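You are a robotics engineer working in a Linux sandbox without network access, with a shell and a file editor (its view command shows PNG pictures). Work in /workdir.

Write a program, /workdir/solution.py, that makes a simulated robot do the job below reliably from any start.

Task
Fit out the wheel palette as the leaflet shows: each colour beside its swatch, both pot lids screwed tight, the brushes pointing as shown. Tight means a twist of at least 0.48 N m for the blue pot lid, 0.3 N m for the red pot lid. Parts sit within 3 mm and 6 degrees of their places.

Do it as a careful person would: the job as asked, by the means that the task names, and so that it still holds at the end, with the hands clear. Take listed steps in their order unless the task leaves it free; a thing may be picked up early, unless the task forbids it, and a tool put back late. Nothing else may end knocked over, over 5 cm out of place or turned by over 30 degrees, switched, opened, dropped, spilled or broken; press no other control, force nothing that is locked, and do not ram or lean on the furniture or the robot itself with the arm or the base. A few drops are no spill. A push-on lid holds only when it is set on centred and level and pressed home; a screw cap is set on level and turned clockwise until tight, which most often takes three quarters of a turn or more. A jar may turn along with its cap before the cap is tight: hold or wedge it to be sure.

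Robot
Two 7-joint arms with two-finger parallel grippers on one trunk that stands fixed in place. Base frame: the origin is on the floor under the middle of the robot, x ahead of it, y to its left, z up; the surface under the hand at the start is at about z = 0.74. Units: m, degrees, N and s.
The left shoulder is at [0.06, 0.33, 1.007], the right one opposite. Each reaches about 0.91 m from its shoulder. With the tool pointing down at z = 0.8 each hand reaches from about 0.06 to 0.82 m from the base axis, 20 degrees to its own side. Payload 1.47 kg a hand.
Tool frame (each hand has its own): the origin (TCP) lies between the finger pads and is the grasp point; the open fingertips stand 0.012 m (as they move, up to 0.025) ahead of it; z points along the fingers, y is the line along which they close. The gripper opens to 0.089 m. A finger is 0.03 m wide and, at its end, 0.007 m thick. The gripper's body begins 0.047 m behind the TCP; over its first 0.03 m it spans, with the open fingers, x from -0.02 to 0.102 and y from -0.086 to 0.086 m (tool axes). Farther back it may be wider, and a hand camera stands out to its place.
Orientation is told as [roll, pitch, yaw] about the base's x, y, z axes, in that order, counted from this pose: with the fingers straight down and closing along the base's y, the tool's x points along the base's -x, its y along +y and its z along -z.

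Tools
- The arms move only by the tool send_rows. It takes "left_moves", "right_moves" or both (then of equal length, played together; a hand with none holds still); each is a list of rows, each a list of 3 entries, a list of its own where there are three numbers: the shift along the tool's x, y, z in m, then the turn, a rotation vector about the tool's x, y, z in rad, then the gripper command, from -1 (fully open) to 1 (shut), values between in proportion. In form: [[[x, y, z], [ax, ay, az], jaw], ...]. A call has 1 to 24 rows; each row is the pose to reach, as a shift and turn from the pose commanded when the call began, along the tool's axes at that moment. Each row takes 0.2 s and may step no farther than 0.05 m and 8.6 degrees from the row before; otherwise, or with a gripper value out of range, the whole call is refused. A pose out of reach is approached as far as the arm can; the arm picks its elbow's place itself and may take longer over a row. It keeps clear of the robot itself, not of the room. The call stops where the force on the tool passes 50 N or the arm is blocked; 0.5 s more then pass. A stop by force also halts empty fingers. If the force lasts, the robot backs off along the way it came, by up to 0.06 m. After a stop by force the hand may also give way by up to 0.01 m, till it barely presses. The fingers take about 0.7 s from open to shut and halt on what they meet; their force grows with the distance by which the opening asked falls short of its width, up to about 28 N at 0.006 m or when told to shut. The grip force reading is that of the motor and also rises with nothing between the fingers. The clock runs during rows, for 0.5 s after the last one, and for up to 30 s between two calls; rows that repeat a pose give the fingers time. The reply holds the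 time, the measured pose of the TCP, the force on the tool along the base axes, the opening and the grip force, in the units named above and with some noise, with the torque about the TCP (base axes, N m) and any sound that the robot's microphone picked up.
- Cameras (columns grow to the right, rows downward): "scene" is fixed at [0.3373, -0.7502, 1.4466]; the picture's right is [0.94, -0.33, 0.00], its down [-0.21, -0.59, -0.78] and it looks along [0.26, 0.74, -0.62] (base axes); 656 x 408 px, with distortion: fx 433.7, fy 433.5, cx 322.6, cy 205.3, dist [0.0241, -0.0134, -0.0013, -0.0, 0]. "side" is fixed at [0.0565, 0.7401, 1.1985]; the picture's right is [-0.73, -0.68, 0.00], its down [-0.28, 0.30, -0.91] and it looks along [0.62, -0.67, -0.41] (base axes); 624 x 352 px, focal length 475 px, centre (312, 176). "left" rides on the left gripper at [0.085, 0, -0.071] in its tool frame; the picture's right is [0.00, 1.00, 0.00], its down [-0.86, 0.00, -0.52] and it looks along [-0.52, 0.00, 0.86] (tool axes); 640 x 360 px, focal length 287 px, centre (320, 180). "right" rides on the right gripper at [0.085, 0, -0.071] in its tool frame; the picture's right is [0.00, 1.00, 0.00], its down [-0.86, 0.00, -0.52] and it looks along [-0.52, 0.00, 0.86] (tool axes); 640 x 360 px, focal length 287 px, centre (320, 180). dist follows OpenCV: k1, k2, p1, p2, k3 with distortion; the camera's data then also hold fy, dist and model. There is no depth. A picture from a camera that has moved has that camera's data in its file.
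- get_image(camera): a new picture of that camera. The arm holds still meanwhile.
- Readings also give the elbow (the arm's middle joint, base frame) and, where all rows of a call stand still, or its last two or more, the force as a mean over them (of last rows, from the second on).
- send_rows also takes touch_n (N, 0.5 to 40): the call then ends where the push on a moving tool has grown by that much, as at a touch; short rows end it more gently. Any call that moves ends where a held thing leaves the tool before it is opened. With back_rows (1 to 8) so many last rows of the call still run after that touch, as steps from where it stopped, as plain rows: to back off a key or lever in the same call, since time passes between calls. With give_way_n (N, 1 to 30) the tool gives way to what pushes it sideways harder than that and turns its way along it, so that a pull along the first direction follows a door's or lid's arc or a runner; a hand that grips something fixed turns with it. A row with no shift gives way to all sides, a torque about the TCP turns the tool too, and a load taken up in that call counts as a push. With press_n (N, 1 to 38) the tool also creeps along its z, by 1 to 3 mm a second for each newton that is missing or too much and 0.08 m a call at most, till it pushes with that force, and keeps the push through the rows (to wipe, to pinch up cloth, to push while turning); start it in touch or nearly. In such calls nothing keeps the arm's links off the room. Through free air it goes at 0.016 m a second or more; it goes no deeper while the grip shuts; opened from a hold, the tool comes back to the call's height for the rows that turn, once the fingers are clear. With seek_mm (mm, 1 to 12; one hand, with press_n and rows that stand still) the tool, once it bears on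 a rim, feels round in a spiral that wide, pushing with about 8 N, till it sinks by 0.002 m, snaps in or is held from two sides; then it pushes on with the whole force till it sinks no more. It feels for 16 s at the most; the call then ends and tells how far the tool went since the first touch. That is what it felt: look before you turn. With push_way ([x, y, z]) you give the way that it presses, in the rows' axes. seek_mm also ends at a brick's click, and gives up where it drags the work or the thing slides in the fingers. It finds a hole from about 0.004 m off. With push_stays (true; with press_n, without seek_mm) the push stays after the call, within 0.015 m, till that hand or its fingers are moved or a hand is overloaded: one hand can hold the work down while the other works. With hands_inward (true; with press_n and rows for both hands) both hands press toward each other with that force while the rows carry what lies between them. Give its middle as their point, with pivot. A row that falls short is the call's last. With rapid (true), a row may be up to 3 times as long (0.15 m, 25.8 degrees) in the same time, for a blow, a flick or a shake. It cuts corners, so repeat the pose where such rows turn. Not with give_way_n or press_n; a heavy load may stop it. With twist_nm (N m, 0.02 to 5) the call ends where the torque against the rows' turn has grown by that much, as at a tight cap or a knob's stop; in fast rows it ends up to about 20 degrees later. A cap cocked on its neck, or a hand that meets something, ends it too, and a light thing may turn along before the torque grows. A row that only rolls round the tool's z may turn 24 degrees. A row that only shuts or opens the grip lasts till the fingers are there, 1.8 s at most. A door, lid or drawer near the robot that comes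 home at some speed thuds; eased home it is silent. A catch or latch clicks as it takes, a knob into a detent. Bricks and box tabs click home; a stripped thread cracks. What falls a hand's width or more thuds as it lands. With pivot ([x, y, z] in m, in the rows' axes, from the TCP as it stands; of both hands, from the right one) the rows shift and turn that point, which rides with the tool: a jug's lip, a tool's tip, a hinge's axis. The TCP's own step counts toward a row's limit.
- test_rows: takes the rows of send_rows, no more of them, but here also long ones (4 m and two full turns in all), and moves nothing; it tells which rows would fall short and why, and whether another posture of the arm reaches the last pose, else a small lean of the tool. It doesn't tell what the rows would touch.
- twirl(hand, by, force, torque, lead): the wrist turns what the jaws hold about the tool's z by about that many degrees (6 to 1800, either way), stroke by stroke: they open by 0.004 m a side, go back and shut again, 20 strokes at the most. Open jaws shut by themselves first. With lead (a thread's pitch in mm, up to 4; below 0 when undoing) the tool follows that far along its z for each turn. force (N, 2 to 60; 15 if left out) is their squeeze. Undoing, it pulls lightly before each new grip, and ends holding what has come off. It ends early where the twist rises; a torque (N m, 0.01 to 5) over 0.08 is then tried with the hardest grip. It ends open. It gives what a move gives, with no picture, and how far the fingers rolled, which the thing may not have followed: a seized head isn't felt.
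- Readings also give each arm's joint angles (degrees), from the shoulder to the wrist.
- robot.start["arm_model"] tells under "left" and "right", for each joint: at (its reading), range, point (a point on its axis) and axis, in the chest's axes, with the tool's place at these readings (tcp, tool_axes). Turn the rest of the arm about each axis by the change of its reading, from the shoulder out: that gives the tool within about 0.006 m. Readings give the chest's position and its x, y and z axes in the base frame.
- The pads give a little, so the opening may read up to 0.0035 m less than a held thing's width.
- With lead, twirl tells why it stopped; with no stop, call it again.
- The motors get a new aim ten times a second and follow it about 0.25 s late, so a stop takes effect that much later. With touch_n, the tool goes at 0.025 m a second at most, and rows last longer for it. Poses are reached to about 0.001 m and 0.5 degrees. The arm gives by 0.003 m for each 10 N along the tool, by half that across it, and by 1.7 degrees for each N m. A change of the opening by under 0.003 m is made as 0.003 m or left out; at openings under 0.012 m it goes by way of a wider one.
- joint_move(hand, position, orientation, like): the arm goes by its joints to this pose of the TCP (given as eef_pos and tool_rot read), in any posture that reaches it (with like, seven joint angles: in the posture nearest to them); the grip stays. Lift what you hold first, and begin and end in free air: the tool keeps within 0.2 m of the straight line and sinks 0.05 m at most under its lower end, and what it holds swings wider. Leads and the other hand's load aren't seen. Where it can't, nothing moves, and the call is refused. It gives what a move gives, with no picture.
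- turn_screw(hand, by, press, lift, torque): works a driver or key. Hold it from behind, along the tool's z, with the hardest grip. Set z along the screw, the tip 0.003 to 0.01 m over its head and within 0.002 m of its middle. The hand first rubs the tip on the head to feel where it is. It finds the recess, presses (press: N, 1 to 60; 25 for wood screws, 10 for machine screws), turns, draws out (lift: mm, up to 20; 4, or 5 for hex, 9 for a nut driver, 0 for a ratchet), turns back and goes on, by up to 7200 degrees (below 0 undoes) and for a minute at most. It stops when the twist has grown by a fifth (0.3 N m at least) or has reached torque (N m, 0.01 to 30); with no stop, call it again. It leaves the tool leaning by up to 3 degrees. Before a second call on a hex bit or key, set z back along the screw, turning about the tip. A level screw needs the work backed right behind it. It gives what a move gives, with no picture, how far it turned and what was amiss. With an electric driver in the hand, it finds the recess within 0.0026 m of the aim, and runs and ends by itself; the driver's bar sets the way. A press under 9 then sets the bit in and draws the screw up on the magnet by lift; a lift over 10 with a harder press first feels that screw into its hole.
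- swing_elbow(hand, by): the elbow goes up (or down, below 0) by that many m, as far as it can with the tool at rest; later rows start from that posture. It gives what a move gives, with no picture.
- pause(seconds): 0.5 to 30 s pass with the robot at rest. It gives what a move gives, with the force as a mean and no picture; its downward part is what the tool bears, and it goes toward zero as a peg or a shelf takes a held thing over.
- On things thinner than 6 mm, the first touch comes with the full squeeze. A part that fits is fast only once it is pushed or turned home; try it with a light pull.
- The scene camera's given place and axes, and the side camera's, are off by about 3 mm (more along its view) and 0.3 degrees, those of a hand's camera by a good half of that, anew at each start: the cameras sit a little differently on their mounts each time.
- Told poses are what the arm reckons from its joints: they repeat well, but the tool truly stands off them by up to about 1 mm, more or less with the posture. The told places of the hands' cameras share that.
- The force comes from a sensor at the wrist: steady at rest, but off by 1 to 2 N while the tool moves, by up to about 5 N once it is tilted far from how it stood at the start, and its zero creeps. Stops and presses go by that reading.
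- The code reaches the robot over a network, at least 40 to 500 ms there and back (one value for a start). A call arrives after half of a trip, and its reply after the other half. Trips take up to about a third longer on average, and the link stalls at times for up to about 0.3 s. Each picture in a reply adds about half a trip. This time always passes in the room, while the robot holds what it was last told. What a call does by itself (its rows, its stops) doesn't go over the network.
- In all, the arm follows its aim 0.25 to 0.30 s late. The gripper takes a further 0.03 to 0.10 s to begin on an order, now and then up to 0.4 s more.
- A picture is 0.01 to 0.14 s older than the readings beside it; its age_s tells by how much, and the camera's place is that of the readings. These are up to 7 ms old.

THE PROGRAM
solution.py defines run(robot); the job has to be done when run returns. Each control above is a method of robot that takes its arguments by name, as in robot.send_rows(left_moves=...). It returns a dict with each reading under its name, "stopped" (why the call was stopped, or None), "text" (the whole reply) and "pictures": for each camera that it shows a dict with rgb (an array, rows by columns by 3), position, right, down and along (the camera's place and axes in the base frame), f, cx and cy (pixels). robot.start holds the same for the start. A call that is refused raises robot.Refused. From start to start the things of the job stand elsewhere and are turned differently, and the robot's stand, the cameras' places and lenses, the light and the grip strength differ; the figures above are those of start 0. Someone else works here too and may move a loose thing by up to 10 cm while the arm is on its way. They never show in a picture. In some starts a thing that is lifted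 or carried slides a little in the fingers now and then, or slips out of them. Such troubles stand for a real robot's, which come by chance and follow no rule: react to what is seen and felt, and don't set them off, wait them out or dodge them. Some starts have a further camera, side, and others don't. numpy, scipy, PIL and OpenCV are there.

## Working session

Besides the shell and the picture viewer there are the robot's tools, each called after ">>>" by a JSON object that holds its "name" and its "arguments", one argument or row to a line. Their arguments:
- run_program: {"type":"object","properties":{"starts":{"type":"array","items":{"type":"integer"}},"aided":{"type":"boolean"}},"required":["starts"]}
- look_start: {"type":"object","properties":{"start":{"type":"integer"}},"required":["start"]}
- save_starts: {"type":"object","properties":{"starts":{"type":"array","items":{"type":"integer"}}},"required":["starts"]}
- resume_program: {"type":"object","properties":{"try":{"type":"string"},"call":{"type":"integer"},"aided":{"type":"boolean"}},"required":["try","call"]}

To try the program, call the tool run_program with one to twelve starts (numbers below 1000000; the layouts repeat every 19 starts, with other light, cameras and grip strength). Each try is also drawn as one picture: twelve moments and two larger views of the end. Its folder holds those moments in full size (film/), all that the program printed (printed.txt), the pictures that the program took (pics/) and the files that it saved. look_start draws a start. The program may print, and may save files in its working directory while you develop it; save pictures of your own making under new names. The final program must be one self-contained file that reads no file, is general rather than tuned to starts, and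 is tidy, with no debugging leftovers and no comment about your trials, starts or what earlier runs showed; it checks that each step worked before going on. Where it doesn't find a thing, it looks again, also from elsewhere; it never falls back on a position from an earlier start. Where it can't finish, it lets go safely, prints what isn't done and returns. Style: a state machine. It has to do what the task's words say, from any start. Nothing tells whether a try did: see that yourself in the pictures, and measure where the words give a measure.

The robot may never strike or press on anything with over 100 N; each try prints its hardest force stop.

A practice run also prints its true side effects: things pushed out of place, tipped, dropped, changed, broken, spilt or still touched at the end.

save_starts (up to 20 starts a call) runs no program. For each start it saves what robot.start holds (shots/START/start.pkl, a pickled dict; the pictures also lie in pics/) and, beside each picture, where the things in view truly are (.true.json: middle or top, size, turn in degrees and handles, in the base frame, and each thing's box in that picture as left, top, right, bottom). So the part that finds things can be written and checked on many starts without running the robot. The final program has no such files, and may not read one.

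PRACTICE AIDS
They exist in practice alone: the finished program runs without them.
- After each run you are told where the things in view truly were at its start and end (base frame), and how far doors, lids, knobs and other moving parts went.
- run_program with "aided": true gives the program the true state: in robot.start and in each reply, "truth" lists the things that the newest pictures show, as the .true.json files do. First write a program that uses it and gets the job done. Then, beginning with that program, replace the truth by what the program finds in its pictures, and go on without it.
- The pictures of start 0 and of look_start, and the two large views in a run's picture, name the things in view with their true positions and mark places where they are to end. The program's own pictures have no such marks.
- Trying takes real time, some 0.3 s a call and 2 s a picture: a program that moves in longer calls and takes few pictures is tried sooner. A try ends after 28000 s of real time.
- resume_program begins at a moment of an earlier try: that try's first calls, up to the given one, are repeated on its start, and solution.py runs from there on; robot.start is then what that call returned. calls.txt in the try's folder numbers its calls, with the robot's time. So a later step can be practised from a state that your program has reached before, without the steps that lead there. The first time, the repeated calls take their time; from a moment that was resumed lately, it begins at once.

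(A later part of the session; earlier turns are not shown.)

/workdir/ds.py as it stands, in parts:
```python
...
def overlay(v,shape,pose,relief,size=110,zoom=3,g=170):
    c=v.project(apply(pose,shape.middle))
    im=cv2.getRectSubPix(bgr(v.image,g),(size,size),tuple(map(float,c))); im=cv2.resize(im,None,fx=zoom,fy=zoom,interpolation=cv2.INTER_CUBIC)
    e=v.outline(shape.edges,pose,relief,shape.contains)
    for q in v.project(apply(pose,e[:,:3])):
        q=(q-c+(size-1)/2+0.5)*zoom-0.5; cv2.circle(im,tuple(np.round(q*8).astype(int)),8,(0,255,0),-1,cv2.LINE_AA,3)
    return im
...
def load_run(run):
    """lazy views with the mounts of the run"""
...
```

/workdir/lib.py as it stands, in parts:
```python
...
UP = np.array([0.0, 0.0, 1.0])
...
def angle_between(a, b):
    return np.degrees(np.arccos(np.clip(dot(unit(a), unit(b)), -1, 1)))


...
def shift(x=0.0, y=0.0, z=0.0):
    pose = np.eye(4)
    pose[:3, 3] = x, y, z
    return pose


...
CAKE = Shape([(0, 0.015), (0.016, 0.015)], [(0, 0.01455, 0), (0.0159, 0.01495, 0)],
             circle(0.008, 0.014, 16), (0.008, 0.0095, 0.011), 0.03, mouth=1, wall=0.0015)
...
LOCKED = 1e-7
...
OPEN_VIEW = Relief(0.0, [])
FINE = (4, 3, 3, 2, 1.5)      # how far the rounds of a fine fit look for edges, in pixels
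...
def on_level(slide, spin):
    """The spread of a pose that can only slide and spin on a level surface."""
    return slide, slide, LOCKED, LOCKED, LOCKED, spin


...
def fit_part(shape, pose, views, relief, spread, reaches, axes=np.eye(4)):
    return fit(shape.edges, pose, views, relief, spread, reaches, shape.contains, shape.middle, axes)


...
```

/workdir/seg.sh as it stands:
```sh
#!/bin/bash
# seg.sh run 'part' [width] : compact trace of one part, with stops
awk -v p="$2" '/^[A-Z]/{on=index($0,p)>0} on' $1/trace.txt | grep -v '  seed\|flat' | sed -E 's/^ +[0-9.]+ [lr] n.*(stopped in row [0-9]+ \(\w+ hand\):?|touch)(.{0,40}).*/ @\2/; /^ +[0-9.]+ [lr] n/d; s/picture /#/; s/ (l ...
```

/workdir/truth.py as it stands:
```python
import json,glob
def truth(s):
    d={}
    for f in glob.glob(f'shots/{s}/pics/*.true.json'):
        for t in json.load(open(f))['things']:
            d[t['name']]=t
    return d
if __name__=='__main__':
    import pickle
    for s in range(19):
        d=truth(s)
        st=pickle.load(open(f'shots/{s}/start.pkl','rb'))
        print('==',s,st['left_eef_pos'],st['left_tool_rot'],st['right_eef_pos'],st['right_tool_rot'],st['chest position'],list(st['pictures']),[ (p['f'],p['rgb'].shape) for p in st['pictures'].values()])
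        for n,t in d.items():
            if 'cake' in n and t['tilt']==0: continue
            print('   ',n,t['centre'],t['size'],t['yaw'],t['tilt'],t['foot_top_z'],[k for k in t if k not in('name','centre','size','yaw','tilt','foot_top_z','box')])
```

>>> {"name": "run_program", "arguments": {
  "starts": [59,60,61,62,63,64,65,66,67,68,69,70],
  "aided": true
}}

```text
start 59: the program ran to its end; ended at 927 s after 490 calls; force stops 0; side effects: none; picture: runs/021_start59/film.png
truly, at the start (base frame, m): wheel palette middle [0.62, -0.197, 0.765], turned -90.0 degrees; green colour cake middle [0.459, 0.03, 0.756], turned 30.0 degrees; pink colour cake middle [0.514, 0.115, 0.756], turned 129.0 degrees; black colour cake middle [0.478, -0.051, 0.756], turned -17.0 degrees; yellow colour cake middle [0.576, 0.189, 0.756], turned -123.0 degrees; blue colour cake middle [0.745, 0.091, 0.756], turned -81.0 degrees; brown colour cake middle [0.678, 0.109, 0.756], turned 56.0 degrees; red colour cake middle [0.58, 0.074, 0.756], turned -6.0 degrees; grey colour cake middle [0.651, 0.177, 0.756], turned 103.0 degrees; teal colour cake middle [0.649, 0.042, 0.756], turned 84.0 degrees; orange colour cake middle [0.765, 0.154, 0.753], turned -14.0 degrees; beige colour cake middle [0.706, 0.171, 0.756], turned -134.0 degrees; purple colour cake middle [0.698, 0.026, 0.756], turned 90.0 degrees; mixing cup middle [0.727, -0.557, 0.759], turned 90.0 degrees; masking tape roll middle [0.437, -0.392, 0.756], turned -125.0 degrees; blue water pot middle [0.726, -0.41, 0.77], turned -90.0 degrees
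truly, at the end (base frame, m): wheel palette middle [0.62, -0.197, 0.765], turned -90.0 degrees; green colour cake middle [0.548, -0.098, 0.77], turned 16.0 degrees; pink colour cake middle [0.621, -0.222, 0.77], turned 29.0 degrees; black colour cake middle [0.691, -0.097, 0.77], turned -52.0 degrees; yellow colour cake middle [0.703, -0.139, 0.77], turned -65.0 degrees; blue colour cake middle [0.548, -0.181, 0.77], turned -126.0 degrees; brown colour cake middle [0.619, -0.057, 0.77], turned 16.0 degrees; red colour cake middle [0.662, -0.211, 0.77], turned -66.0 degrees; grey colour cake middle [0.661, -0.067, 0.77], turned 174.0 degrees; teal colour cake middle [0.537, -0.139, 0.77], turned 100.0 degrees; orange colour cake middle [0.692, -0.18, 0.77], turned -133.0 degrees; beige colour cake middle [0.578, -0.068, 0.77], turned -158.0 degrees; purple colour cake middle [0.579, -0.212, 0.77], turned 176.0 degrees; mixing cup middle [0.62, -0.139, 0.773], turned 86.0 degrees; masking tape roll middle [0.621, -0.275, 0.771], turned 15.0 degrees; blue water pot middle [0.693, -0.275, 0.784], turned -90.0 degrees
The palette is fitted out.

start 60: the program ran to its end; ended at 856 s after 486 calls; force stops 0; side effects: none; picture: runs/021_start60/film.png
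truly, at the start (base frame, m): wheel palette middle [0.623, -0.05, 0.765], turned -90.0 degrees; green colour cake middle [0.33, 0.052, 0.748], turned -99.0 degrees; pink colour cake middle [0.379, 0.123, 0.748], turned -158.0 degrees; black colour cake middle [0.483, -0.122, 0.756], turned 105.0 degrees; yellow colour cake middle [0.651, 0.267, 0.756], turned 75.0 degrees; blue colour cake middle [0.563, 0.239, 0.756], turned 90.0 degrees; brown colour cake middle [0.574, 0.148, 0.756], turned 99.0 degrees; red colour cake middle [0.759, 0.277, 0.756], turned -25.0 degrees; grey colour cake middle [0.608, 0.218, 0.756], turned 7.0 degrees; teal colour cake middle [0.707, 0.284, 0.756], turned 66.0 degrees; orange colour cake middle [0.683, 0.188, 0.756], turned 85.0 degrees; beige colour cake middle [0.642, 0.353, 0.753], turned -102.0 degrees; purple colour cake middle [0.749, 0.211, 0.756], turned -179.0 degrees; mixing cup middle [0.728, -0.41, 0.759], turned 90.0 degrees; masking tape roll middle [0.428, -0.243, 0.754], turned -2.0 degrees; blue water pot middle [0.728, -0.263, 0.77], turned -90.0 degrees
truly, at the end (base frame, m): wheel palette middle [0.623, -0.05, 0.765], turned -90.0 degrees; green colour cake middle [0.552, 0.049, 0.77], turned -114.0 degrees; pink colour cake middle [0.624, -0.075, 0.77], turned -153.0 degrees; black colour cake middle [0.695, 0.049, 0.77], turned 154.0 degrees; yellow colour cake middle [0.706, 0.008, 0.77], turned 145.0 degrees; blue colour cake middle [0.551, -0.033, 0.77], turned 120.0 degrees; brown colour cake middle [0.623, 0.091, 0.77], turned 54.0 degrees; red colour cake middle [0.665, -0.063, 0.77], turned -15.0 degrees; grey colour cake middle [0.665, 0.08, 0.77], turned 38.0 degrees; teal colour cake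 middle [0.541, 0.008, 0.77], turned 59.0 degrees; orange colour cake middle [0.696, -0.033, 0.77], turned 166.0 degrees; beige colour cake middle [0.582, 0.081, 0.77], turned -146.0 degrees; purple colour cake middle [0.582, -0.064, 0.77], turned 131.0 degrees; mixing cup middle [0.624, 0.009, 0.773], turned 129.0 degrees; masking tape roll middle [0.624, -0.127, 0.771], turned 136.0 degrees; blue water pot middle [0.695, -0.128, 0.784], turned -91.0 degrees
The palette is fitted out.

start 61: the program ran to its end; ended at 962 s after 537 calls; force stops 0; side effects: none; picture: runs/021_start61/film.png
truly, at the start (base frame, m): wheel palette middle [0.623, -0.2, 0.765], turned -90.0 degrees; green colour cake middle [0.544, 0.158, 0.756], turned -111.0 degrees; pink colour cake middle [0.468, -0.019, 0.756], turned 23.0 degrees; black colour cake middle [0.359, 0.171, 0.748], turned 122.0 degrees; yellow colour cake middle [0.667, 0.096, 0.756], turned -130.0 degrees; blue colour cake middle [0.563, 0.089, 0.756], turned 90.0 degrees; brown colour cake middle [0.563, 0.023, 0.756], turned 90.0 degrees; red colour cake middle [0.685, 0.203, 0.753], turned 136.0 degrees; grey colour cake middle [0.755, 0.201, 0.754], turned 130.0 degrees; teal colour cake middle [0.659, 0.038, 0.756], turned -3.0 degrees; orange colour cake middle [0.619, 0.167, 0.756], turned -40.0 degrees; beige colour cake middle [0.726, 0.103, 0.756], turned 118.0 degrees; purple colour cake middle [0.742, 0.026, 0.756], turned 131.0 degrees; mixing cup middle [0.728, -0.56, 0.759], turned 90.0 degrees; masking tape roll middle [0.613, -0.578, 0.757], turned 133.0 degrees; blue water pot middle [0.728, -0.413, 0.77], turned -90.0 degrees
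truly, at the end (base frame, m): wheel palette middle [0.624, -0.2, 0.765], turned -90.0 degrees; green colour cake middle [0.552, -0.101, 0.77], turned -130.0 degrees; pink colour cake middle [0.624, -0.225, 0.77], turned -61.0 degrees; black colour cake middle [0.696, -0.1, 0.77], turned 81.0 degrees; yellow colour cake middle [0.707, -0.142, 0.77], turned -89.0 degrees; blue colour cake middle [0.552, -0.183, 0.77], turned 64.0 degrees; brown colour cake middle [0.624, -0.059, 0.77], turned 90.0 degrees; red colour cake middle [0.665, -0.213, 0.77], turned 126.0 degrees; grey colour cake middle [0.665, -0.07, 0.77], turned 7.0 degrees; teal colour cake middle [0.541, -0.142, 0.77], turned 13.0 degrees; orange colour cake middle [0.696, -0.184, 0.77], turned 11.0 degrees; beige colour cake middle [0.583, -0.07, 0.77], turned 17.0 degrees; purple colour cake middle [0.582, -0.213, 0.77], turned 106.0 degrees; mixing cup middle [0.623, -0.141, 0.773], turned -150.0 degrees; masking tape roll middle [0.623, -0.278, 0.771], turned 163.0 degrees; blue water pot middle [0.696, -0.278, 0.784], turned -91.0 degrees
The palette is fitted out.

start 62: the program ran to its end; ended at 852 s after 483 calls; force stops 0; side effects: none; picture: runs/021_start62/film.png
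truly, at the start (base frame, m): wheel palette middle [0.623, -0.05, 0.765], turned -90.0 degrees; green colour cake middle [0.459, 0.193, 0.756], turned -20.0 degrees; pink colour cake middle [0.437, 0.312, 0.754], turned -92.0 degrees; black colour cake middle [0.357, 0.056, 0.748], turned 140.0 degrees; yellow colour cake middle [0.58, 0.166, 0.756], turned -91.0 degrees; blue colour cake middle [0.577, 0.312, 0.756], turned -169.0 degrees; brown colour cake middle [0.77, 0.233, 0.753], turned 140.0 degrees; red colour cake middle [0.622, 0.242, 0.756], turned -98.0 degrees; grey colour cake middle [0.7, 0.319, 0.756], turned 33.0 degrees; teal colour cake middle [0.633, 0.173, 0.756], turned 90.0 degrees; orange colour cake middle [0.57, 0.255, 0.756], turned 46.0 degrees; beige colour cake middle [0.693, 0.268, 0.756], turned 81.0 degrees; purple colour cake middle [0.692, 0.196, 0.756], turned 132.0 degrees; mixing cup middle [0.728, -0.41, 0.759], turned 90.0 degrees; masking tape roll middle [0.451, -0.4, 0.757], turned 178.0 degrees; blue water pot middle [0.728, -0.263, 0.77], turned -90.0 degrees
truly, at the end (base frame, m): wheel palette middle [0.623, -0.049, 0.765], turned -90.0 degrees; green colour cake middle [0.552, 0.05, 0.77], turned -30.0 degrees; pink colour cake middle [0.623, -0.074, 0.77], turned -115.0 degrees; black colour cake middle [0.695, 0.05, 0.77], turned 174.0 degrees; yellow colour cake middle [0.706, 0.009, 0.77], turned -11.0 degrees; blue colour cake middle [0.551, -0.033, 0.77], turned -149.0 degrees; brown colour cake middle [0.622, 0.092, 0.77], turned 31.0 degrees; red colour cake middle [0.664, -0.063, 0.77], turned -47.0 degrees; grey colour cake middle [0.665, 0.08, 0.77], turned 53.0 degrees; teal colour cake middle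 [0.54, 0.008, 0.77], turned 95.0 degrees; orange colour cake middle [0.695, -0.033, 0.77], turned 111.0 degrees; beige colour cake middle [0.581, 0.08, 0.77], turned 56.0 degrees; purple colour cake middle [0.581, -0.063, 0.77], turned 12.0 degrees; mixing cup middle [0.623, 0.009, 0.773], turned 125.0 degrees; masking tape roll middle [0.623, -0.127, 0.771], turned -78.0 degrees; blue water pot middle [0.695, -0.127, 0.784], turned -91.0 degrees
The palette is fitted out.

start 63: the program ran to its end; ended at 975 s after 494 calls; force stops 0; side effects: none; picture: runs/021_start63/film.png
truly, at the start (base frame, m): wheel palette middle [0.626, 0.008, 0.765], turned -90.0 degrees; green colour cake middle [0.448, 0.258, 0.756], turned -5.0 degrees; pink colour cake middle [0.512, 0.346, 0.756], turned -120.0 degrees; black colour cake middle [0.454, 0.165, 0.756], turned -167.0 degrees; yellow colour cake middle [0.752, 0.389, 0.756], turned -20.0 degrees; blue colour cake middle [0.59, 0.282, 0.756], turned 8.0 degrees; brown colour cake middle [0.567, 0.231, 0.756], turned 90.0 degrees; red colour cake middle [0.695, 0.302, 0.756], turned 92.0 degrees; grey colour cake middle [0.636, 0.308, 0.756], turned 89.0 degrees; teal colour cake middle [0.665, 0.245, 0.756], turned 132.0 degrees; orange colour cake middle [0.697, 0.39, 0.756], turned -103.0 degrees; beige colour cake middle [0.593, 0.357, 0.756], turned 179.0 degrees; purple colour cake middle [0.726, 0.244, 0.756], turned 91.0 degrees; mixing cup middle [0.729, -0.353, 0.759], turned 90.0 degrees; masking tape roll middle [0.43, -0.161, 0.754], turned -30.0 degrees; blue water pot middle [0.73, -0.206, 0.77], turned -90.0 degrees
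truly, at the end (base frame, m): wheel palette middle [0.626, 0.008, 0.765], turned -90.0 degrees; green colour cake middle [0.555, 0.108, 0.77], turned -21.0 degrees; pink colour cake middle [0.627, -0.017, 0.77], turned -150.0 degrees; black colour cake middle [0.699, 0.107, 0.77], turned -152.0 degrees; yellow colour cake middle [0.71, 0.065, 0.77], turned -65.0 degrees; blue colour cake middle [0.555, 0.025, 0.77], turned 38.0 degrees; brown colour cake middle [0.627, 0.149, 0.77], turned 39.0 degrees; red colour cake middle [0.668, -0.006, 0.77], turned 67.0 degrees; grey colour cake middle [0.668, 0.137, 0.77], turned 109.0 degrees; teal colour cake middle [0.543, 0.066, 0.77], turned 132.0 degrees; orange colour cake middle [0.699, 0.025, 0.77], turned -78.0 degrees; beige colour cake middle [0.586, 0.138, 0.77], turned 139.0 degrees; purple colour cake middle [0.585, -0.005, 0.77], turned 28.0 degrees; mixing cup middle [0.626, 0.066, 0.773], turned 134.0 degrees; masking tape roll middle [0.626, -0.07, 0.771], turned 57.0 degrees; blue water pot middle [0.698, -0.07, 0.784], turned -92.0 degrees
The palette is fitted out.

start 64: the program ran to its end; ended at 1236 s after 548 calls; force stops 0; side effects: none; picture: runs/021_start64/film.png
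truly, at the start (base frame, m): wheel palette middle [0.623, -0.1, 0.765], turned -90.0 degrees; green colour cake middle [0.381, 0.045, 0.748], turned 83.0 degrees; pink colour cake middle [0.384, 0.204, 0.748], turned -101.0 degrees; black colour cake middle [0.435, 0.208, 0.753], turned 149.0 degrees; yellow colour cake middle [0.617, 0.285, 0.756], turned 65.0 degrees; blue colour cake middle [0.581, 0.216, 0.756], turned -141.0 degrees; brown colour cake middle [0.769, 0.225, 0.754], turned 81.0 degrees; red colour cake middle [0.753, 0.139, 0.756], turned 138.0 degrees; grey colour cake middle [0.584, 0.142, 0.756], turned -94.0 degrees; teal colour cake middle [0.712, 0.226, 0.756], turned 83.0 degrees; orange colour cake middle [0.644, 0.209, 0.756], turned -153.0 degrees; beige colour cake middle [0.696, 0.168, 0.756], turned -90.0 degrees; purple colour cake middle [0.633, 0.157, 0.756], turned -3.0 degrees; mixing cup middle [0.72, -0.49, 0.759], turned 36.0 degrees; masking tape roll middle [0.437, -0.281, 0.755], turned -47.0 degrees; blue water pot middle [0.728, -0.313, 0.77], turned -90.0 degrees
truly, at the end (base frame, m): wheel palette middle [0.623, -0.099, 0.765], turned -90.0 degrees; green colour cake middle [0.552, 0.0, 0.77], turned 68.0 degrees; pink colour cake middle [0.624, -0.124, 0.77], turned -101.0 degrees; black colour cake middle [0.695, 0.0, 0.77], turned -121.0 degrees; yellow colour cake middle [0.707, -0.041, 0.77], turned 106.0 degrees; blue colour cake middle [0.551, -0.083, 0.77], turned -111.0 degrees; brown colour cake middle [0.623, 0.042, 0.77], turned -37.0 degrees; red colour cake middle [0.665, -0.113, 0.77], turned 99.0 degrees; grey colour cake middle [0.664, 0.031, 0.77], turned -54.0 degrees; teal colour cake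 middle [0.54, -0.042, 0.77], turned 87.0 degrees; orange colour cake middle [0.695, -0.083, 0.77], turned -117.0 degrees; beige colour cake middle [0.582, 0.03, 0.77], turned -105.0 degrees; purple colour cake middle [0.582, -0.114, 0.77], turned -42.0 degrees; mixing cup middle [0.623, -0.041, 0.773], turned 76.0 degrees; masking tape roll middle [0.624, -0.178, 0.771], turned 90.0 degrees; blue water pot middle [0.695, -0.177, 0.784], turned -91.0 degrees
The palette is fitted out.

start 65: the program ran to its end; ended at 1146 s after 595 calls; force stops 0; side effects: none; picture: runs/021_start65/film.png
truly, at the start (base frame, m): wheel palette middle [0.648, -0.041, 0.765], turned 86.0 degrees; green colour cake middle [0.549, 0.353, 0.753], turned 88.0 degrees; pink colour cake middle [0.437, 0.285, 0.754], turned -158.0 degrees; black colour cake middle [0.373, 0.123, 0.748], turned -146.0 degrees; yellow colour cake middle [0.573, 0.253, 0.756], turned -132.0 degrees; blue colour cake middle [0.696, 0.356, 0.752], turned 158.0 degrees; brown colour cake middle [0.563, 0.173, 0.756], turned 90.0 degrees; red colour cake middle [0.772, 0.334, 0.753], turned 99.0 degrees; grey colour cake middle [0.605, 0.316, 0.756], turned 82.0 degrees; teal colour cake middle [0.633, 0.173, 0.756], turned 90.0 degrees; orange colour cake middle [0.755, 0.208, 0.756], turned 100.0 degrees; beige colour cake middle [0.653, 0.295, 0.756], turned 85.0 degrees; purple colour cake middle [0.703, 0.173, 0.756], turned 90.0 degrees; mixing cup middle [0.729, -0.441, 0.759], turned -97.0 degrees; masking tape roll middle [0.426, -0.225, 0.753], turned 164.0 degrees; blue water pot middle [0.728, -0.263, 0.77], turned -90.0 degrees
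truly, at the end (base frame, m): wheel palette middle [0.648, -0.04, 0.765], turned 86.0 degrees; green colour cake middle [0.713, -0.144, 0.77], turned 95.0 degrees; pink colour cake middle [0.65, -0.015, 0.77], turned 144.0 degrees; black colour cake middle [0.57, -0.134, 0.77], turned -180.0 degrees; yellow colour cake middle [0.561, -0.093, 0.77], turned -160.0 degrees; blue colour cake middle [0.718, -0.062, 0.77], turned 34.0 degrees; brown colour cake middle [0.638, -0.181, 0.77], turned -169.0 degrees; red colour cake middle [0.607, -0.024, 0.77], turned 14.0 degrees; grey colour cake middle [0.598, -0.167, 0.77], turned 124.0 degrees; teal colour cake middle [0.727, -0.104, 0.77], turned 126.0 degrees; orange colour cake middle [0.575, -0.052, 0.77], turned 116.0 degrees; beige colour cake middle [0.681, -0.173, 0.77], turned -9.0 degrees; purple colour cake middle [0.691, -0.03, 0.77], turned 153.0 degrees; mixing cup middle [0.644, -0.098, 0.773], turned -66.0 degrees; masking tape roll middle [0.653, 0.037, 0.771], turned -147.0 degrees; blue water pot middle [0.581, 0.042, 0.784], turned -95.0 degrees
The palette is fitted out.

start 66: the program ran to its end; ended at 969 s after 517 calls; force stops 0; side effects: none; picture: runs/021_start66/film.png
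truly, at the start (base frame, m): wheel palette middle [0.625, -0.105, 0.765], turned -90.0 degrees; green colour cake middle [0.487, 0.284, 0.756], turned 93.0 degrees; pink colour cake middle [0.406, 0.287, 0.748], turned -175.0 degrees; black colour cake middle [0.473, 0.049, 0.756], turned 24.0 degrees; yellow colour cake middle [0.772, 0.208, 0.753], turned 122.0 degrees; blue colour cake middle [0.64, 0.198, 0.756], turned 142.0 degrees; brown colour cake middle [0.575, 0.125, 0.756], turned 128.0 degrees; red colour cake middle [0.773, 0.271, 0.753], turned 8.0 degrees; grey colour cake middle [0.646, 0.274, 0.756], turned -119.0 degrees; teal colour cake middle [0.586, 0.191, 0.756], turned 3.0 degrees; orange colour cake middle [0.709, 0.298, 0.753], turned 71.0 degrees; beige colour cake middle [0.701, 0.195, 0.756], turned -108.0 degrees; purple colour cake middle [0.691, 0.122, 0.756], turned 147.0 degrees; mixing cup middle [0.73, -0.465, 0.759], turned 90.0 degrees; masking tape roll middle [0.664, -0.483, 0.757], turned 80.0 degrees; blue water pot middle [0.73, -0.318, 0.77], turned -90.0 degrees
truly, at the end (base frame, m): wheel palette middle [0.625, -0.105, 0.765], turned -90.0 degrees; green colour cake middle [0.554, -0.006, 0.77], turned 62.0 degrees; pink colour cake middle [0.625, -0.13, 0.77], turned -145.0 degrees; black colour cake middle [0.697, -0.005, 0.77], turned -46.0 degrees; yellow colour cake middle [0.709, -0.047, 0.77], turned -41.0 degrees; blue colour cake middle [0.554, -0.089, 0.77], turned 178.0 degrees; brown colour cake middle [0.625, 0.036, 0.77], turned 88.0 degrees; red colour cake middle [0.667, -0.119, 0.77], turned -156.0 degrees; grey colour cake middle [0.667, 0.025, 0.77], turned -88.0 degrees; teal colour cake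 middle [0.543, -0.047, 0.77], turned 8.0 degrees; orange colour cake middle [0.697, -0.089, 0.77], turned -66.0 degrees; beige colour cake middle [0.584, 0.025, 0.77], turned -128.0 degrees; purple colour cake middle [0.584, -0.118, 0.77], turned 107.0 degrees; mixing cup middle [0.625, -0.046, 0.773], turned 120.0 degrees; masking tape roll middle [0.626, -0.183, 0.771], turned 110.0 degrees; blue water pot middle [0.697, -0.183, 0.784], turned -91.0 degrees
The palette is fitted out.

start 67: the program ran to its end; ended at 973 s after 516 calls; force stops 0; side effects: none; picture: runs/021_start67/film.png
truly, at the start (base frame, m): wheel palette middle [0.623, -0.1, 0.765], turned -90.0 degrees; green colour cake middle [0.366, 0.077, 0.748], turned -142.0 degrees; pink colour cake middle [0.49, 0.242, 0.756], turned -150.0 degrees; black colour cake middle [0.436, 0.163, 0.754], turned 99.0 degrees; yellow colour cake middle [0.563, 0.255, 0.756], turned 90.0 degrees; blue colour cake middle [0.581, 0.109, 0.756], turned 88.0 degrees; brown colour cake middle [0.752, 0.302, 0.754], turned -7.0 degrees; red colour cake middle [0.744, 0.243, 0.756], turned -16.0 degrees; grey colour cake middle [0.633, 0.189, 0.756], turned 90.0 degrees; teal colour cake middle [0.588, 0.178, 0.756], turned 172.0 degrees; orange colour cake middle [0.688, 0.238, 0.756], turned 38.0 degrees; beige colour cake middle [0.761, 0.186, 0.756], turned 140.0 degrees; purple colour cake middle [0.648, 0.14, 0.756], turned -87.0 degrees; mixing cup middle [0.728, -0.46, 0.759], turned 90.0 degrees; masking tape roll middle [0.627, -0.542, 0.749], turned -77.0 degrees; blue water pot middle [0.728, -0.313, 0.77], turned -90.0 degrees
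truly, at the end (base frame, m): wheel palette middle [0.623, -0.1, 0.765], turned -90.0 degrees; green colour cake middle [0.552, 0.0, 0.77], turned -163.0 degrees; pink colour cake middle [0.623, -0.124, 0.77], turned -55.0 degrees; black colour cake middle [0.695, 0.0, 0.77], turned -7.0 degrees; yellow colour cake middle [0.706, -0.041, 0.77], turned 135.0 degrees; blue colour cake middle [0.552, -0.083, 0.77], turned 72.0 degrees; brown colour cake middle [0.623, 0.041, 0.77], turned -83.0 degrees; red colour cake middle [0.664, -0.114, 0.77], turned -10.0 degrees; grey colour cake middle [0.665, 0.03, 0.77], turned 125.0 degrees; teal colour cake middle [0.54, -0.042, 0.77], turned -163.0 degrees; orange colour cake middle [0.695, -0.084, 0.77], turned 72.0 degrees; beige colour cake middle [0.581, 0.03, 0.77], turned 10.0 degrees; purple colour cake middle [0.581, -0.114, 0.77], turned -127.0 degrees; mixing cup middle [0.623, -0.041, 0.773], turned 125.0 degrees; masking tape roll middle [0.623, -0.177, 0.771], turned -41.0 degrees; blue water pot middle [0.695, -0.178, 0.784], turned -91.0 degrees
The palette is fitted out.

start 68: the program ran to its end; ended at 1018 s after 519 calls; force stops 0; side effects: none; picture: runs/021_start68/film.png
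truly, at the start (base frame, m): wheel palette middle [0.673, 0.0, 0.765], turned -90.0 degrees; green colour cake middle [0.484, 0.381, 0.753], turned -31.0 degrees; pink colour cake middle [0.431, 0.207, 0.748], turned 138.0 degrees; black colour cake middle [0.565, 0.248, 0.756], turned 161.0 degrees; yellow colour cake middle [0.806, 0.261, 0.756], turned 175.0 degrees; blue colour cake middle [0.613, 0.289, 0.756], turned 90.0 degrees; brown colour cake middle [0.62, 0.242, 0.756], turned 171.0 degrees; red colour cake middle [0.696, 0.389, 0.756], turned -176.0 degrees; grey colour cake middle [0.696, 0.274, 0.756], turned 88.0 degrees; teal colour cake middle [0.754, 0.281, 0.756], turned -118.0 degrees; orange colour cake middle [0.734, 0.222, 0.756], turned 134.0 degrees; beige colour cake middle [0.821, 0.404, 0.752], turned 49.0 degrees; purple colour cake middle [0.628, 0.357, 0.756], turned 96.0 degrees; mixing cup middle [0.771, -0.387, 0.759], turned 122.0 degrees; masking tape roll middle [0.617, -0.455, 0.749], turned 125.0 degrees; blue water pot middle [0.778, -0.213, 0.77], turned -90.0 degrees
truly, at the end (base frame, m): wheel palette middle [0.673, 0.0, 0.765], turned -90.0 degrees; green colour cake middle [0.601, 0.099, 0.77], turned 171.0 degrees; pink colour cake middle [0.673, -0.025, 0.77], turned 143.0 degrees; black colour cake middle [0.745, 0.099, 0.77], turned -144.0 degrees; yellow colour cake middle [0.756, 0.058, 0.77], turned 160.0 degrees; blue colour cake middle [0.601, 0.016, 0.77], turned 115.0 degrees; brown colour cake middle [0.673, 0.141, 0.77], turned 121.0 degrees; red colour cake middle [0.715, -0.013, 0.77], turned -126.0 degrees; grey colour cake middle [0.715, 0.13, 0.77], turned 113.0 degrees; teal colour cake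 middle [0.59, 0.059, 0.77], turned -122.0 degrees; orange colour cake middle [0.745, 0.016, 0.77], turned 169.0 degrees; beige colour cake middle [0.631, 0.13, 0.77], turned -71.0 degrees; purple colour cake middle [0.632, -0.014, 0.77], turned 37.0 degrees; mixing cup middle [0.674, 0.058, 0.773], turned 126.0 degrees; masking tape roll middle [0.674, -0.078, 0.771], turned 165.0 degrees; blue water pot middle [0.745, -0.078, 0.784], turned -90.0 degrees
The palette is fitted out.

start 69: the program ran to its end; ended at 1065 s after 580 calls; force stops 0; side effects: none; picture: runs/021_start69/film.png
truly, at the start (base frame, m): wheel palette middle [0.673, -0.15, 0.765], turned -90.0 degrees; green colour cake middle [0.417, 0.143, 0.748], turned -42.0 degrees; pink colour cake middle [0.557, 0.255, 0.753], turned 153.0 degrees; black colour cake middle [0.502, 0.027, 0.756], turned -46.0 degrees; yellow colour cake middle [0.616, 0.253, 0.753], turned 31.0 degrees; blue colour cake middle [0.613, 0.139, 0.756], turned 90.0 degrees; brown colour cake middle [0.628, 0.061, 0.756], turned 125.0 degrees; red colour cake middle [0.82, 0.22, 0.753], turned 36.0 degrees; grey colour cake middle [0.683, 0.139, 0.756], turned 90.0 degrees; teal colour cake middle [0.683, 0.073, 0.756], turned 90.0 degrees; orange colour cake middle [0.685, 0.214, 0.756], turned 150.0 degrees; beige colour cake middle [0.784, 0.131, 0.756], turned -156.0 degrees; purple colour cake middle [0.761, 0.224, 0.756], turned 118.0 degrees; mixing cup middle [0.766, -0.552, 0.758], turned -136.0 degrees; masking tape roll middle [0.497, -0.498, 0.757], turned 165.0 degrees; blue water pot middle [0.778, -0.363, 0.77], turned -90.0 degrees
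truly, at the end (base frame, m): wheel palette middle [0.673, -0.15, 0.765], turned -90.0 degrees; green colour cake middle [0.601, -0.05, 0.77], turned -72.0 degrees; pink colour cake middle [0.673, -0.174, 0.77], turned 22.0 degrees; black colour cake middle [0.746, -0.05, 0.77], turned -101.0 degrees; yellow colour cake middle [0.756, -0.091, 0.77], turned -71.0 degrees; blue colour cake middle [0.602, -0.133, 0.77], turned 151.0 degrees; brown colour cake middle [0.673, -0.008, 0.77], turned 125.0 degrees; red colour cake middle [0.715, -0.164, 0.77], turned -151.0 degrees; grey colour cake middle [0.715, -0.02, 0.77], turned 151.0 degrees; teal colour cake middle [0.591, -0.091, 0.77], turned 100.0 degrees; orange colour cake middle [0.745, -0.133, 0.77], turned 44.0 degrees; beige colour cake middle [0.632, -0.02, 0.77], turned 103.0 degrees; purple colour cake middle [0.632, -0.163, 0.77], turned 143.0 degrees; mixing cup middle [0.673, -0.091, 0.773], turned -110.0 degrees; masking tape roll middle [0.673, -0.228, 0.771], turned -164.0 degrees; blue water pot middle [0.745, -0.228, 0.784], turned -91.0 degrees
The palette is fitted out.

start 70: the program ran to its end; ended at 865 s after 493 calls; force stops 0; side effects: none; picture: runs/021_start70/film.png
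truly, at the start (base frame, m): wheel palette middle [0.623, -0.1, 0.765], turned -90.0 degrees; green colour cake middle [0.359, 0.043, 0.748], turned -9.0 degrees; pink colour cake middle [0.412, 0.043, 0.748], turned 178.0 degrees; black colour cake middle [0.465, 0.067, 0.756], turned 3.0 degrees; yellow colour cake middle [0.573, 0.284, 0.756], turned 170.0 degrees; blue colour cake middle [0.563, 0.189, 0.756], turned 90.0 degrees; brown colour cake middle [0.579, 0.104, 0.756], turned -121.0 degrees; red colour cake middle [0.631, 0.304, 0.753], turned 125.0 degrees; grey colour cake middle [0.659, 0.205, 0.756], turned -26.0 degrees; teal colour cake middle [0.633, 0.123, 0.756], turned 90.0 degrees; orange colour cake middle [0.729, 0.293, 0.756], turned -41.0 degrees; beige colour cake middle [0.739, 0.181, 0.756], turned 58.0 degrees; purple colour cake middle [0.727, 0.125, 0.756], turned 150.0 degrees; mixing cup middle [0.728, -0.46, 0.759], turned 90.0 degrees; masking tape roll middle [0.436, -0.454, 0.755], turned -101.0 degrees; blue water pot middle [0.728, -0.313, 0.77], turned -90.0 degrees
truly, at the end (base frame, m): wheel palette middle [0.623, -0.1, 0.765], turned -90.0 degrees; green colour cake middle [0.551, 0.0, 0.77], turned -24.0 degrees; pink colour cake middle [0.623, -0.125, 0.77], turned -177.0 degrees; black colour cake middle [0.696, 0.0, 0.77], turned 83.0 degrees; yellow colour cake middle [0.705, -0.042, 0.77], turned -150.0 degrees; blue colour cake middle [0.552, -0.083, 0.77], turned 125.0 degrees; brown colour cake middle [0.623, 0.041, 0.77], turned -126.0 degrees; red colour cake middle [0.665, -0.113, 0.77], turned 43.0 degrees; grey colour cake middle [0.665, 0.03, 0.77], turned 4.0 degrees; teal colour cake middle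 [0.54, -0.042, 0.77], turned 101.0 degrees; orange colour cake middle [0.695, -0.084, 0.77], turned -6.0 degrees; beige colour cake middle [0.582, 0.03, 0.77], turned 38.0 degrees; purple colour cake middle [0.582, -0.114, 0.77], turned 104.0 degrees; mixing cup middle [0.623, -0.041, 0.773], turned 125.0 degrees; masking tape roll middle [0.623, -0.178, 0.771], turned 42.0 degrees; blue water pot middle [0.695, -0.178, 0.784], turned -91.0 degrees
The palette is fitted out.
```

```bash
cd /workdir && export OMP_NUM_THREADS=1 OPENBLAS_NUM_THREADS=1 && python an.py 021 | sed 's/The palette is fitted out./ok/; s/ lid:P a/ lid:/g' && grep -c 'REFUSED\|leant' runs/021*/trace.txt | grep -v ':0'; python t14.py 021 | grep -v '{' | tr '\n' ' ' | sed 's/runs/\n/g; s/  */ /g'
```

```text
021_start59 grip 28  | orange:P via8.8 a 1.0 P a 0.1 | teal:P a 4.0 0.2 | blue lid: -0.2 R T535:0.64 | red lid: -0.1 R T537:0.43 | red brush:P a 0.8 I || ok
021_start60 grip 29  | beige:P a 5.8 5.2 5.4 5.9 1.4 | blue lid: -0.1 R T532:0.6 | red lid: -0.2 R T535:0.41 | red brush:P a 2.5 I || ok
021_start61 grip 28  | red:P via0.9 a 0.3 P a 0.3 | teal:P a 4.5 0.2 | beige:P a 6.2 5.6 5.3 5.6 6.5 a 0.9 | blue pot:P a 7.7 7.8 -0.1 | red pot:P a 8.0 7.8 0.2 | blue lid: -0.1 R T532:0.6 | red lid: -0.2 R T535:0.43 | black brush:P a 0.1 I || ok
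021_start62 grip 28  | purple:P S P a -0.1 | brown:P via9.8 a 0.5 P a 0.1 | blue lid: -0.2 R T533:0.63 | red lid: -0.2 R T539:0.46 | black brush:P a 0.6 I || ok
021_start63 grip 28  | purple:P a 5.3 5.9 1.5 | mixing cup:P S P a -0.1 | red pot:P a 7.8 7.9 7.8 7.5 -0.2 | blue lid: -0.2 R T537:0.62 | red lid: -0.0 R T539:0.45 | black brush:P a 0.8 I || ok
021_start64 grip 28  | blue:P a 3.8 -0.1 | teal:P a 4.0 -0.2 | black:P S P a -0.2 | grey:P a 3.4 4.0 -0.3 | brown:P via10.3 a a 4.7 P a -0.1 | blue pot:P a 7.8 8.1 0.4 | blue lid: -0.0 R T533:0.61 | red lid: 4.0 0.1 R T538:0.44 | red brush:P a 1.3 I || ok
021_start65 grip 28  | red:P via6.1 a a a 6.8 P S P a -0.1 | yellow:P a 3.8 -0.1 | blue:P S P a -0.2 | green:P via0.9 a -0.1 P a 4.1 -0.1 | beige:P via0.0 a 0.1 P a -0.1 | grey:P a 3.7 0.1 | blue pot:P a 7.9 8.2 7.9 0.2 | red lid: -0.1 R T535:0.45 | blue lid: 0.1 R T534:0.62 | red brush:P a -0.5 I || ok
021_start66 grip 28  | yellow:P via8.2 a 1.5 P a -0.0 | red:P via8.0 a 1.7 P a 0.1 | pink:P a 3.7 0.3 | purple:P a 2.9 -0.4 | blue pot:P a 7.5 -0.0 | blue lid: -0.1 R T534:0.69 | red lid: -0.1 R T536:0.44 | red brush:P a 1.2 I || ok
021_start67 grip 28  | yellow:P a 3.4 -0.3 | purple:P a 4.1 0.2 | teal:P a 4.1 -0.1 | black:P a 3.3 1.1 | beige:P a 3.9 0.3 | blue pot:P a 7.9 8.1 0.1 | red pot:P a 8.0 6.8 8.3 0.7 | blue lid: -0.3 R T532:0.6 | red lid: -0.1 R T535:0.41 | red brush:P a 0.8 I || ok
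021_start68 grip 28  | purple:P S P a -0.3 | teal:P a 4.4 0.1 | brown:P a 3.9 0.1 | beige:P via8.4 a a a 3.8 P S P a -0.0 | red pot:P a 7.7 -0.1 | blue lid: -0.1 R T532:0.59 | red lid: -0.4 R T538:0.43 | black brush:P a 0.3 I || ok
021_start69 grip 28  | yellow:P via0.8 a 0.3 P a -0.0 | orange:P via0.0 a 0.1 P a 0.0 | red:P via17.5 a -6.2 P a 0.1 | pink:P c8.8 a 0.3 | green:P a 4.0 0.2 | red pot:P a 12.9 a 10.9 10.4 10.1 9.9 9.7 ASIDE a 2.3 P a 0.6 | blue lid: -0.2 R T535:0.62 | red lid: -0.0 R T539:0.47 | black brush:P a 0.0 I || ok
021_start70 grip 28  | red:P a 4.5 4.7 0.8 | green:P a 3.8 0.2 | black:P a 3.9 0.4 | red pot:P a 7.5 0.3 | blue lid: -0.0 R T532:0.6 | red lid: -0.0 R T537:0.42 | red brush:P a 0.4 I || ok

/021_start59 red brush q0.76 uvz [-0.5 0.6 0.4] ang 0.3 black brush q0.77 uvz [0.2 0.4 0.3] ang 0.8 
/021_start60 red brush q0.74 uvz [ 0.7 -0.5 0.4] ang 0.3 black brush q0.74 uvz [ 0.6 -0.3 0.1] ang 0.1 
/021_start61 red brush q0.71 uvz [-1.1 0.2 0.9] ang 0.2 black brush q0.71 uvz [-0.9 0.3 0.6] ang 0.3 
/021_start62 red brush q0.73 uvz [-0.4 0.2 -0.2] ang 0.1 black brush q0.72 uvz [ 0.5 -0.5 -0.1] ang 0.0 
/021_start63 red brush q0.72 uvz [-0.9 -0.1 0.6] ang 0.1 black brush q0.71 uvz [-0.6 -0.4 0.2] ang 0.4 
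/021_start64 red brush q0.73 uvz [-0.9 0.4 0.3] ang 0.2 black brush q0.74 uvz [ 0.6 -0.5 -0.1] ang 0.4 
/021_start65 red brush q0.80 uvz [ 0.6 0.7 -0.3] ang 0.1 black brush q0.81 uvz [ 1.2 -0.6 -0.5] ang 0.1 
/021_start66 red brush q0.68 uvz [-1.3 0.2 1.6] ang 0.2 black brush q0.65 uvz [-1.6 -0.3 1.9] ang 0.2 
/021_start67 red brush q0.72 uvz [-1.1 0. 0.8] ang 0.2 black brush q0.71 uvz [ 0. -0.2 0.4] ang 0.7 
/021_start68 red brush q0.71 uvz [-1.2 0.5 0.7] ang 0.6 black brush q0.69 uvz [-1. 0.6 0.4] ang 1.0 
/021_start69 red brush q0.72 uvz [-0.4 0. -0.2] ang 0.2 black brush q0.74 uvz [-0.3 0.3 -0.3] ang 0.2 
/021_start70 red brush q0.72 uvz [-0.2 -0.3 0.5] ang 0.3 black brush q0.74 uvz [0.4 0.4 0.2] ang 0.5 
```

```bash
cd /workdir && f(){ echo "== $1 $2"; ./seg.sh runs/021_start$1 "$2" ${3:-260} | sed 's/ @ the force on the tool changed by as muc|//g' | head -${4:-12}; }; f 69 'red cake' 260 4; f 69 'red pot' 330 7; f 65 'red cake' 260 6; f 68 'beige cake' 260 6; f 61 'beige cake' 400;  f 60 'beige cake' 400
```

```text
== 69 red cake
APPROACH| #25| sight .86 .2 .1 1.2| TRUTH .4 1. 1.1 t 31 27| plan left 0 17.5 20 50
ALIGN| #26| held .39 .1 .2 -. . . .86 .1 -.1 -11.6 .7 . | TRUTH -.2 .1 -10.5 t 1 5
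SEAT| gap -6.2 .3 -.1 .1
APPROACH| #27| sight .71 -.7 -2.6 .4| TRUTH -.1 .1 . t 0 0| plan right 1 .1 0 0
== 69 red pot
APPROACH| #63| sight .74 .2 -.1 .9| plan right 1 1.1 10 10
ALIGN| #64| held .17 -.3 .1 . . -1.5 .56 -2.7 .1 -10. -1.1 -.5| recess None .0| pal .89 .3 -.1 .05
SEAT| gap 12.9 .2 1. . 
ALIGN| #65| held .51 .3 -.1 . -1. . .72 2. -.1 -5. . .8| recess None .0| pal .84 . -.1 -.01
SEAT| gap 10.9 -. -.1 . | rim -2.6 .4 3.7 26. -5. 19.| gap 10.4 .3 .1 . | rim -1.8 -.3 3.6 24. -8. 12.| gap 10.1 -.5 .2 . | rim -.9 .1 2.6 38. -39. 15.| gap 9
SET_ASIDE
ALIGN| #66| held .51 .5 . -. -1.3 -1.2 .6 4. -. -3.8 -.9 -.7
== 65 red cake
APPROACH| #18| sight .9 .2 .3 1.7| TRUTH -.8 -.2 . t 24 23| plan left 0 6.1 6 30
ALIGN| #19| held .49 .3 . . .8 -. .84 1.6 . -5.7 -12. -.| TRUTH -.7 .4 2.7 t 12 2
ALIGN| #20| held .65 -1. .5 . -.3 -. .89 2.2 .6 -9.4 -12.6 . | TRUTH -2.7 2.5 2.6 t 13 13
ALIGN| #21| held .65 -.9 -.4 -. .8 -. .91 -1.2 -.5 -4.2 1.1 . | TRUTH -1.9 2.9 2. t 1 26
SEAT| gap 6.8 -.1 -.1 .1
APPROACH| #22| sight .25 -.5 -.7 1.4
== 68 beige cake
APPROACH| #52| sight .91 1.3 .3 1.3| TRUTH .3 -.7 .3 t 19 20| plan left 0 8.4 15 30
ALIGN| #53| held .6 -.5 .3 -. .2 -. .83 3.3 .3 -7.2 -11.3 -. | TRUTH -1.6 1.3 .4 t 11 2
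ALIGN| #54| held .65 -.9 -. -. -.1 . .82 1.9 .2 -6.4 -12.7 . | TRUTH -1.9 2. -.4 t 13 10
ALIGN| #55| held .87 -1. -.1 -. -.2 -. .87 -1. -.1 -.1 -.2 -. | TRUTH -1. 2. -1. t 0 22
SEAT| gap 3.8 -.2 .7 -. 
APPROACH| #56| sight .2 .3 -1.1 .9
== 61 beige cake
APPROACH| #50| sight .8 -.8 -.2 1.0| TRUTH 1.4 -.3 . t 0 0| plan left 1 1.7 5 5
ALIGN| #51| held .65 .3 -.3 -. . . .83 1.5 -.4 -2. .3 -. | TRUTH .3 -1. 1.6 t 0 0| recess .22 .0| pal .81 1. .2 .02
SEAT| gap 6.2 .2 -.3 . | rim -.9 1.1 2.5 13. 1. 4.| gap 5.6 -. -1.1 . | rim -1.1 .2 2.6 2. 8. .| gap 5.3 .7 -.8 . | rim -2.3 .4 -.5 -2. . 12.| gap 5.6 .9 -.4 . | rim .1 .4 2. 12. -12. 2.| @ the force on the tool changed by as mu
ALIGN| #52| held .8 1. -.1 -. .6 -. .84 1.9 -.1 -1.1 -.1 -. | TRUTH 1.2 -.6 .5 t 1 0| recess .23 .0| pal .85 .1 .2 -.01
SEAT| gap .9 . -.1 .1
CHECK| #53| pal .81 -.2 .1 -.01| sight .82 .2 .1 1.2| TRUTH .9 . . t 0 0
== 60 beige cake
APPROACH| #48| sight .69 -.4 -.1 .7| TRUTH -. .1 .6 t 24 25| plan left 1 1.0 24 0
ALIGN| #49| held .44 -1.2 -. -. -1.5 -. .79 1.4 -.2 -3.3 -1.5 . | TRUTH -.6 -1.5 1.9 t 2 2| recess .31 .0| pal .84 -.1 -.1 -.0
SEAT| gap 5.8 .5 .2 . | rim -2.7 .5 3.8 3. 7. 1.| gap 5.2 . -.6 . | rim -.9 -1.5 -.2 -10. 5. 3.| gap 5.4 .6 -.3 . | rim -1.9 1. 3.6 11. -2. 6.| gap 5.9 -.3 -.1 . | rim -2. -.6 3.7 6. -. 3.| @ the force on the tool changed by as 
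CHECK| #50| pal .82 .2 -. -.01| sight .78 .1 .4 1.1| TRUTH -.2 -. .2 t 0 0
```

```bash
cd /workdir && export OMP_NUM_THREADS=1 OPENBLAS_NUM_THREADS=1 && cat > t34.py <<'E'
from ds import *
ims=[]
for run,ks,n in(('021_start69',(26,),'red col'),('021_start65',(19,20),'red col'),('021_start68',(53,),'beige'),('021_start59',(19,),'orange')):
    get,ctx,L=load_run('runs/'+run)
    for k in ks:
        v=get(k); t=[t for m,t in v.truth.items() if n in m][0]; pose=shift(*np.array(t['centre'])-CAKE.middle)
        pose,q=fit_part(CAKE,pose,[v],OPEN_VIEW,on_level(.002,LOCKED),FINE)
        print(run,k,ctx[k],round(q,2),'view angle',round(angle_between(v.eye-pose[:3,3],UP)),t['tilt'])
        ims.append(overlay(v,CAKE,pose,OPEN_VIEW,size=106,zoom=3))
cv2.imwrite('v/m.png',np.hstack(ims))
E
python t34.py
```

```text
021_start69 26 ALIGN red cake 0.49 view angle 6 5
021_start65 19 ALIGN red cake 0.77 view angle 12 2
021_start65 20 ALIGN red cake 0.61 view angle 2 13
021_start68 53 ALIGN beige cake 0.61 view angle 13 2
021_start59 19 ALIGN orange cake 0.77 view angle 8 1
```

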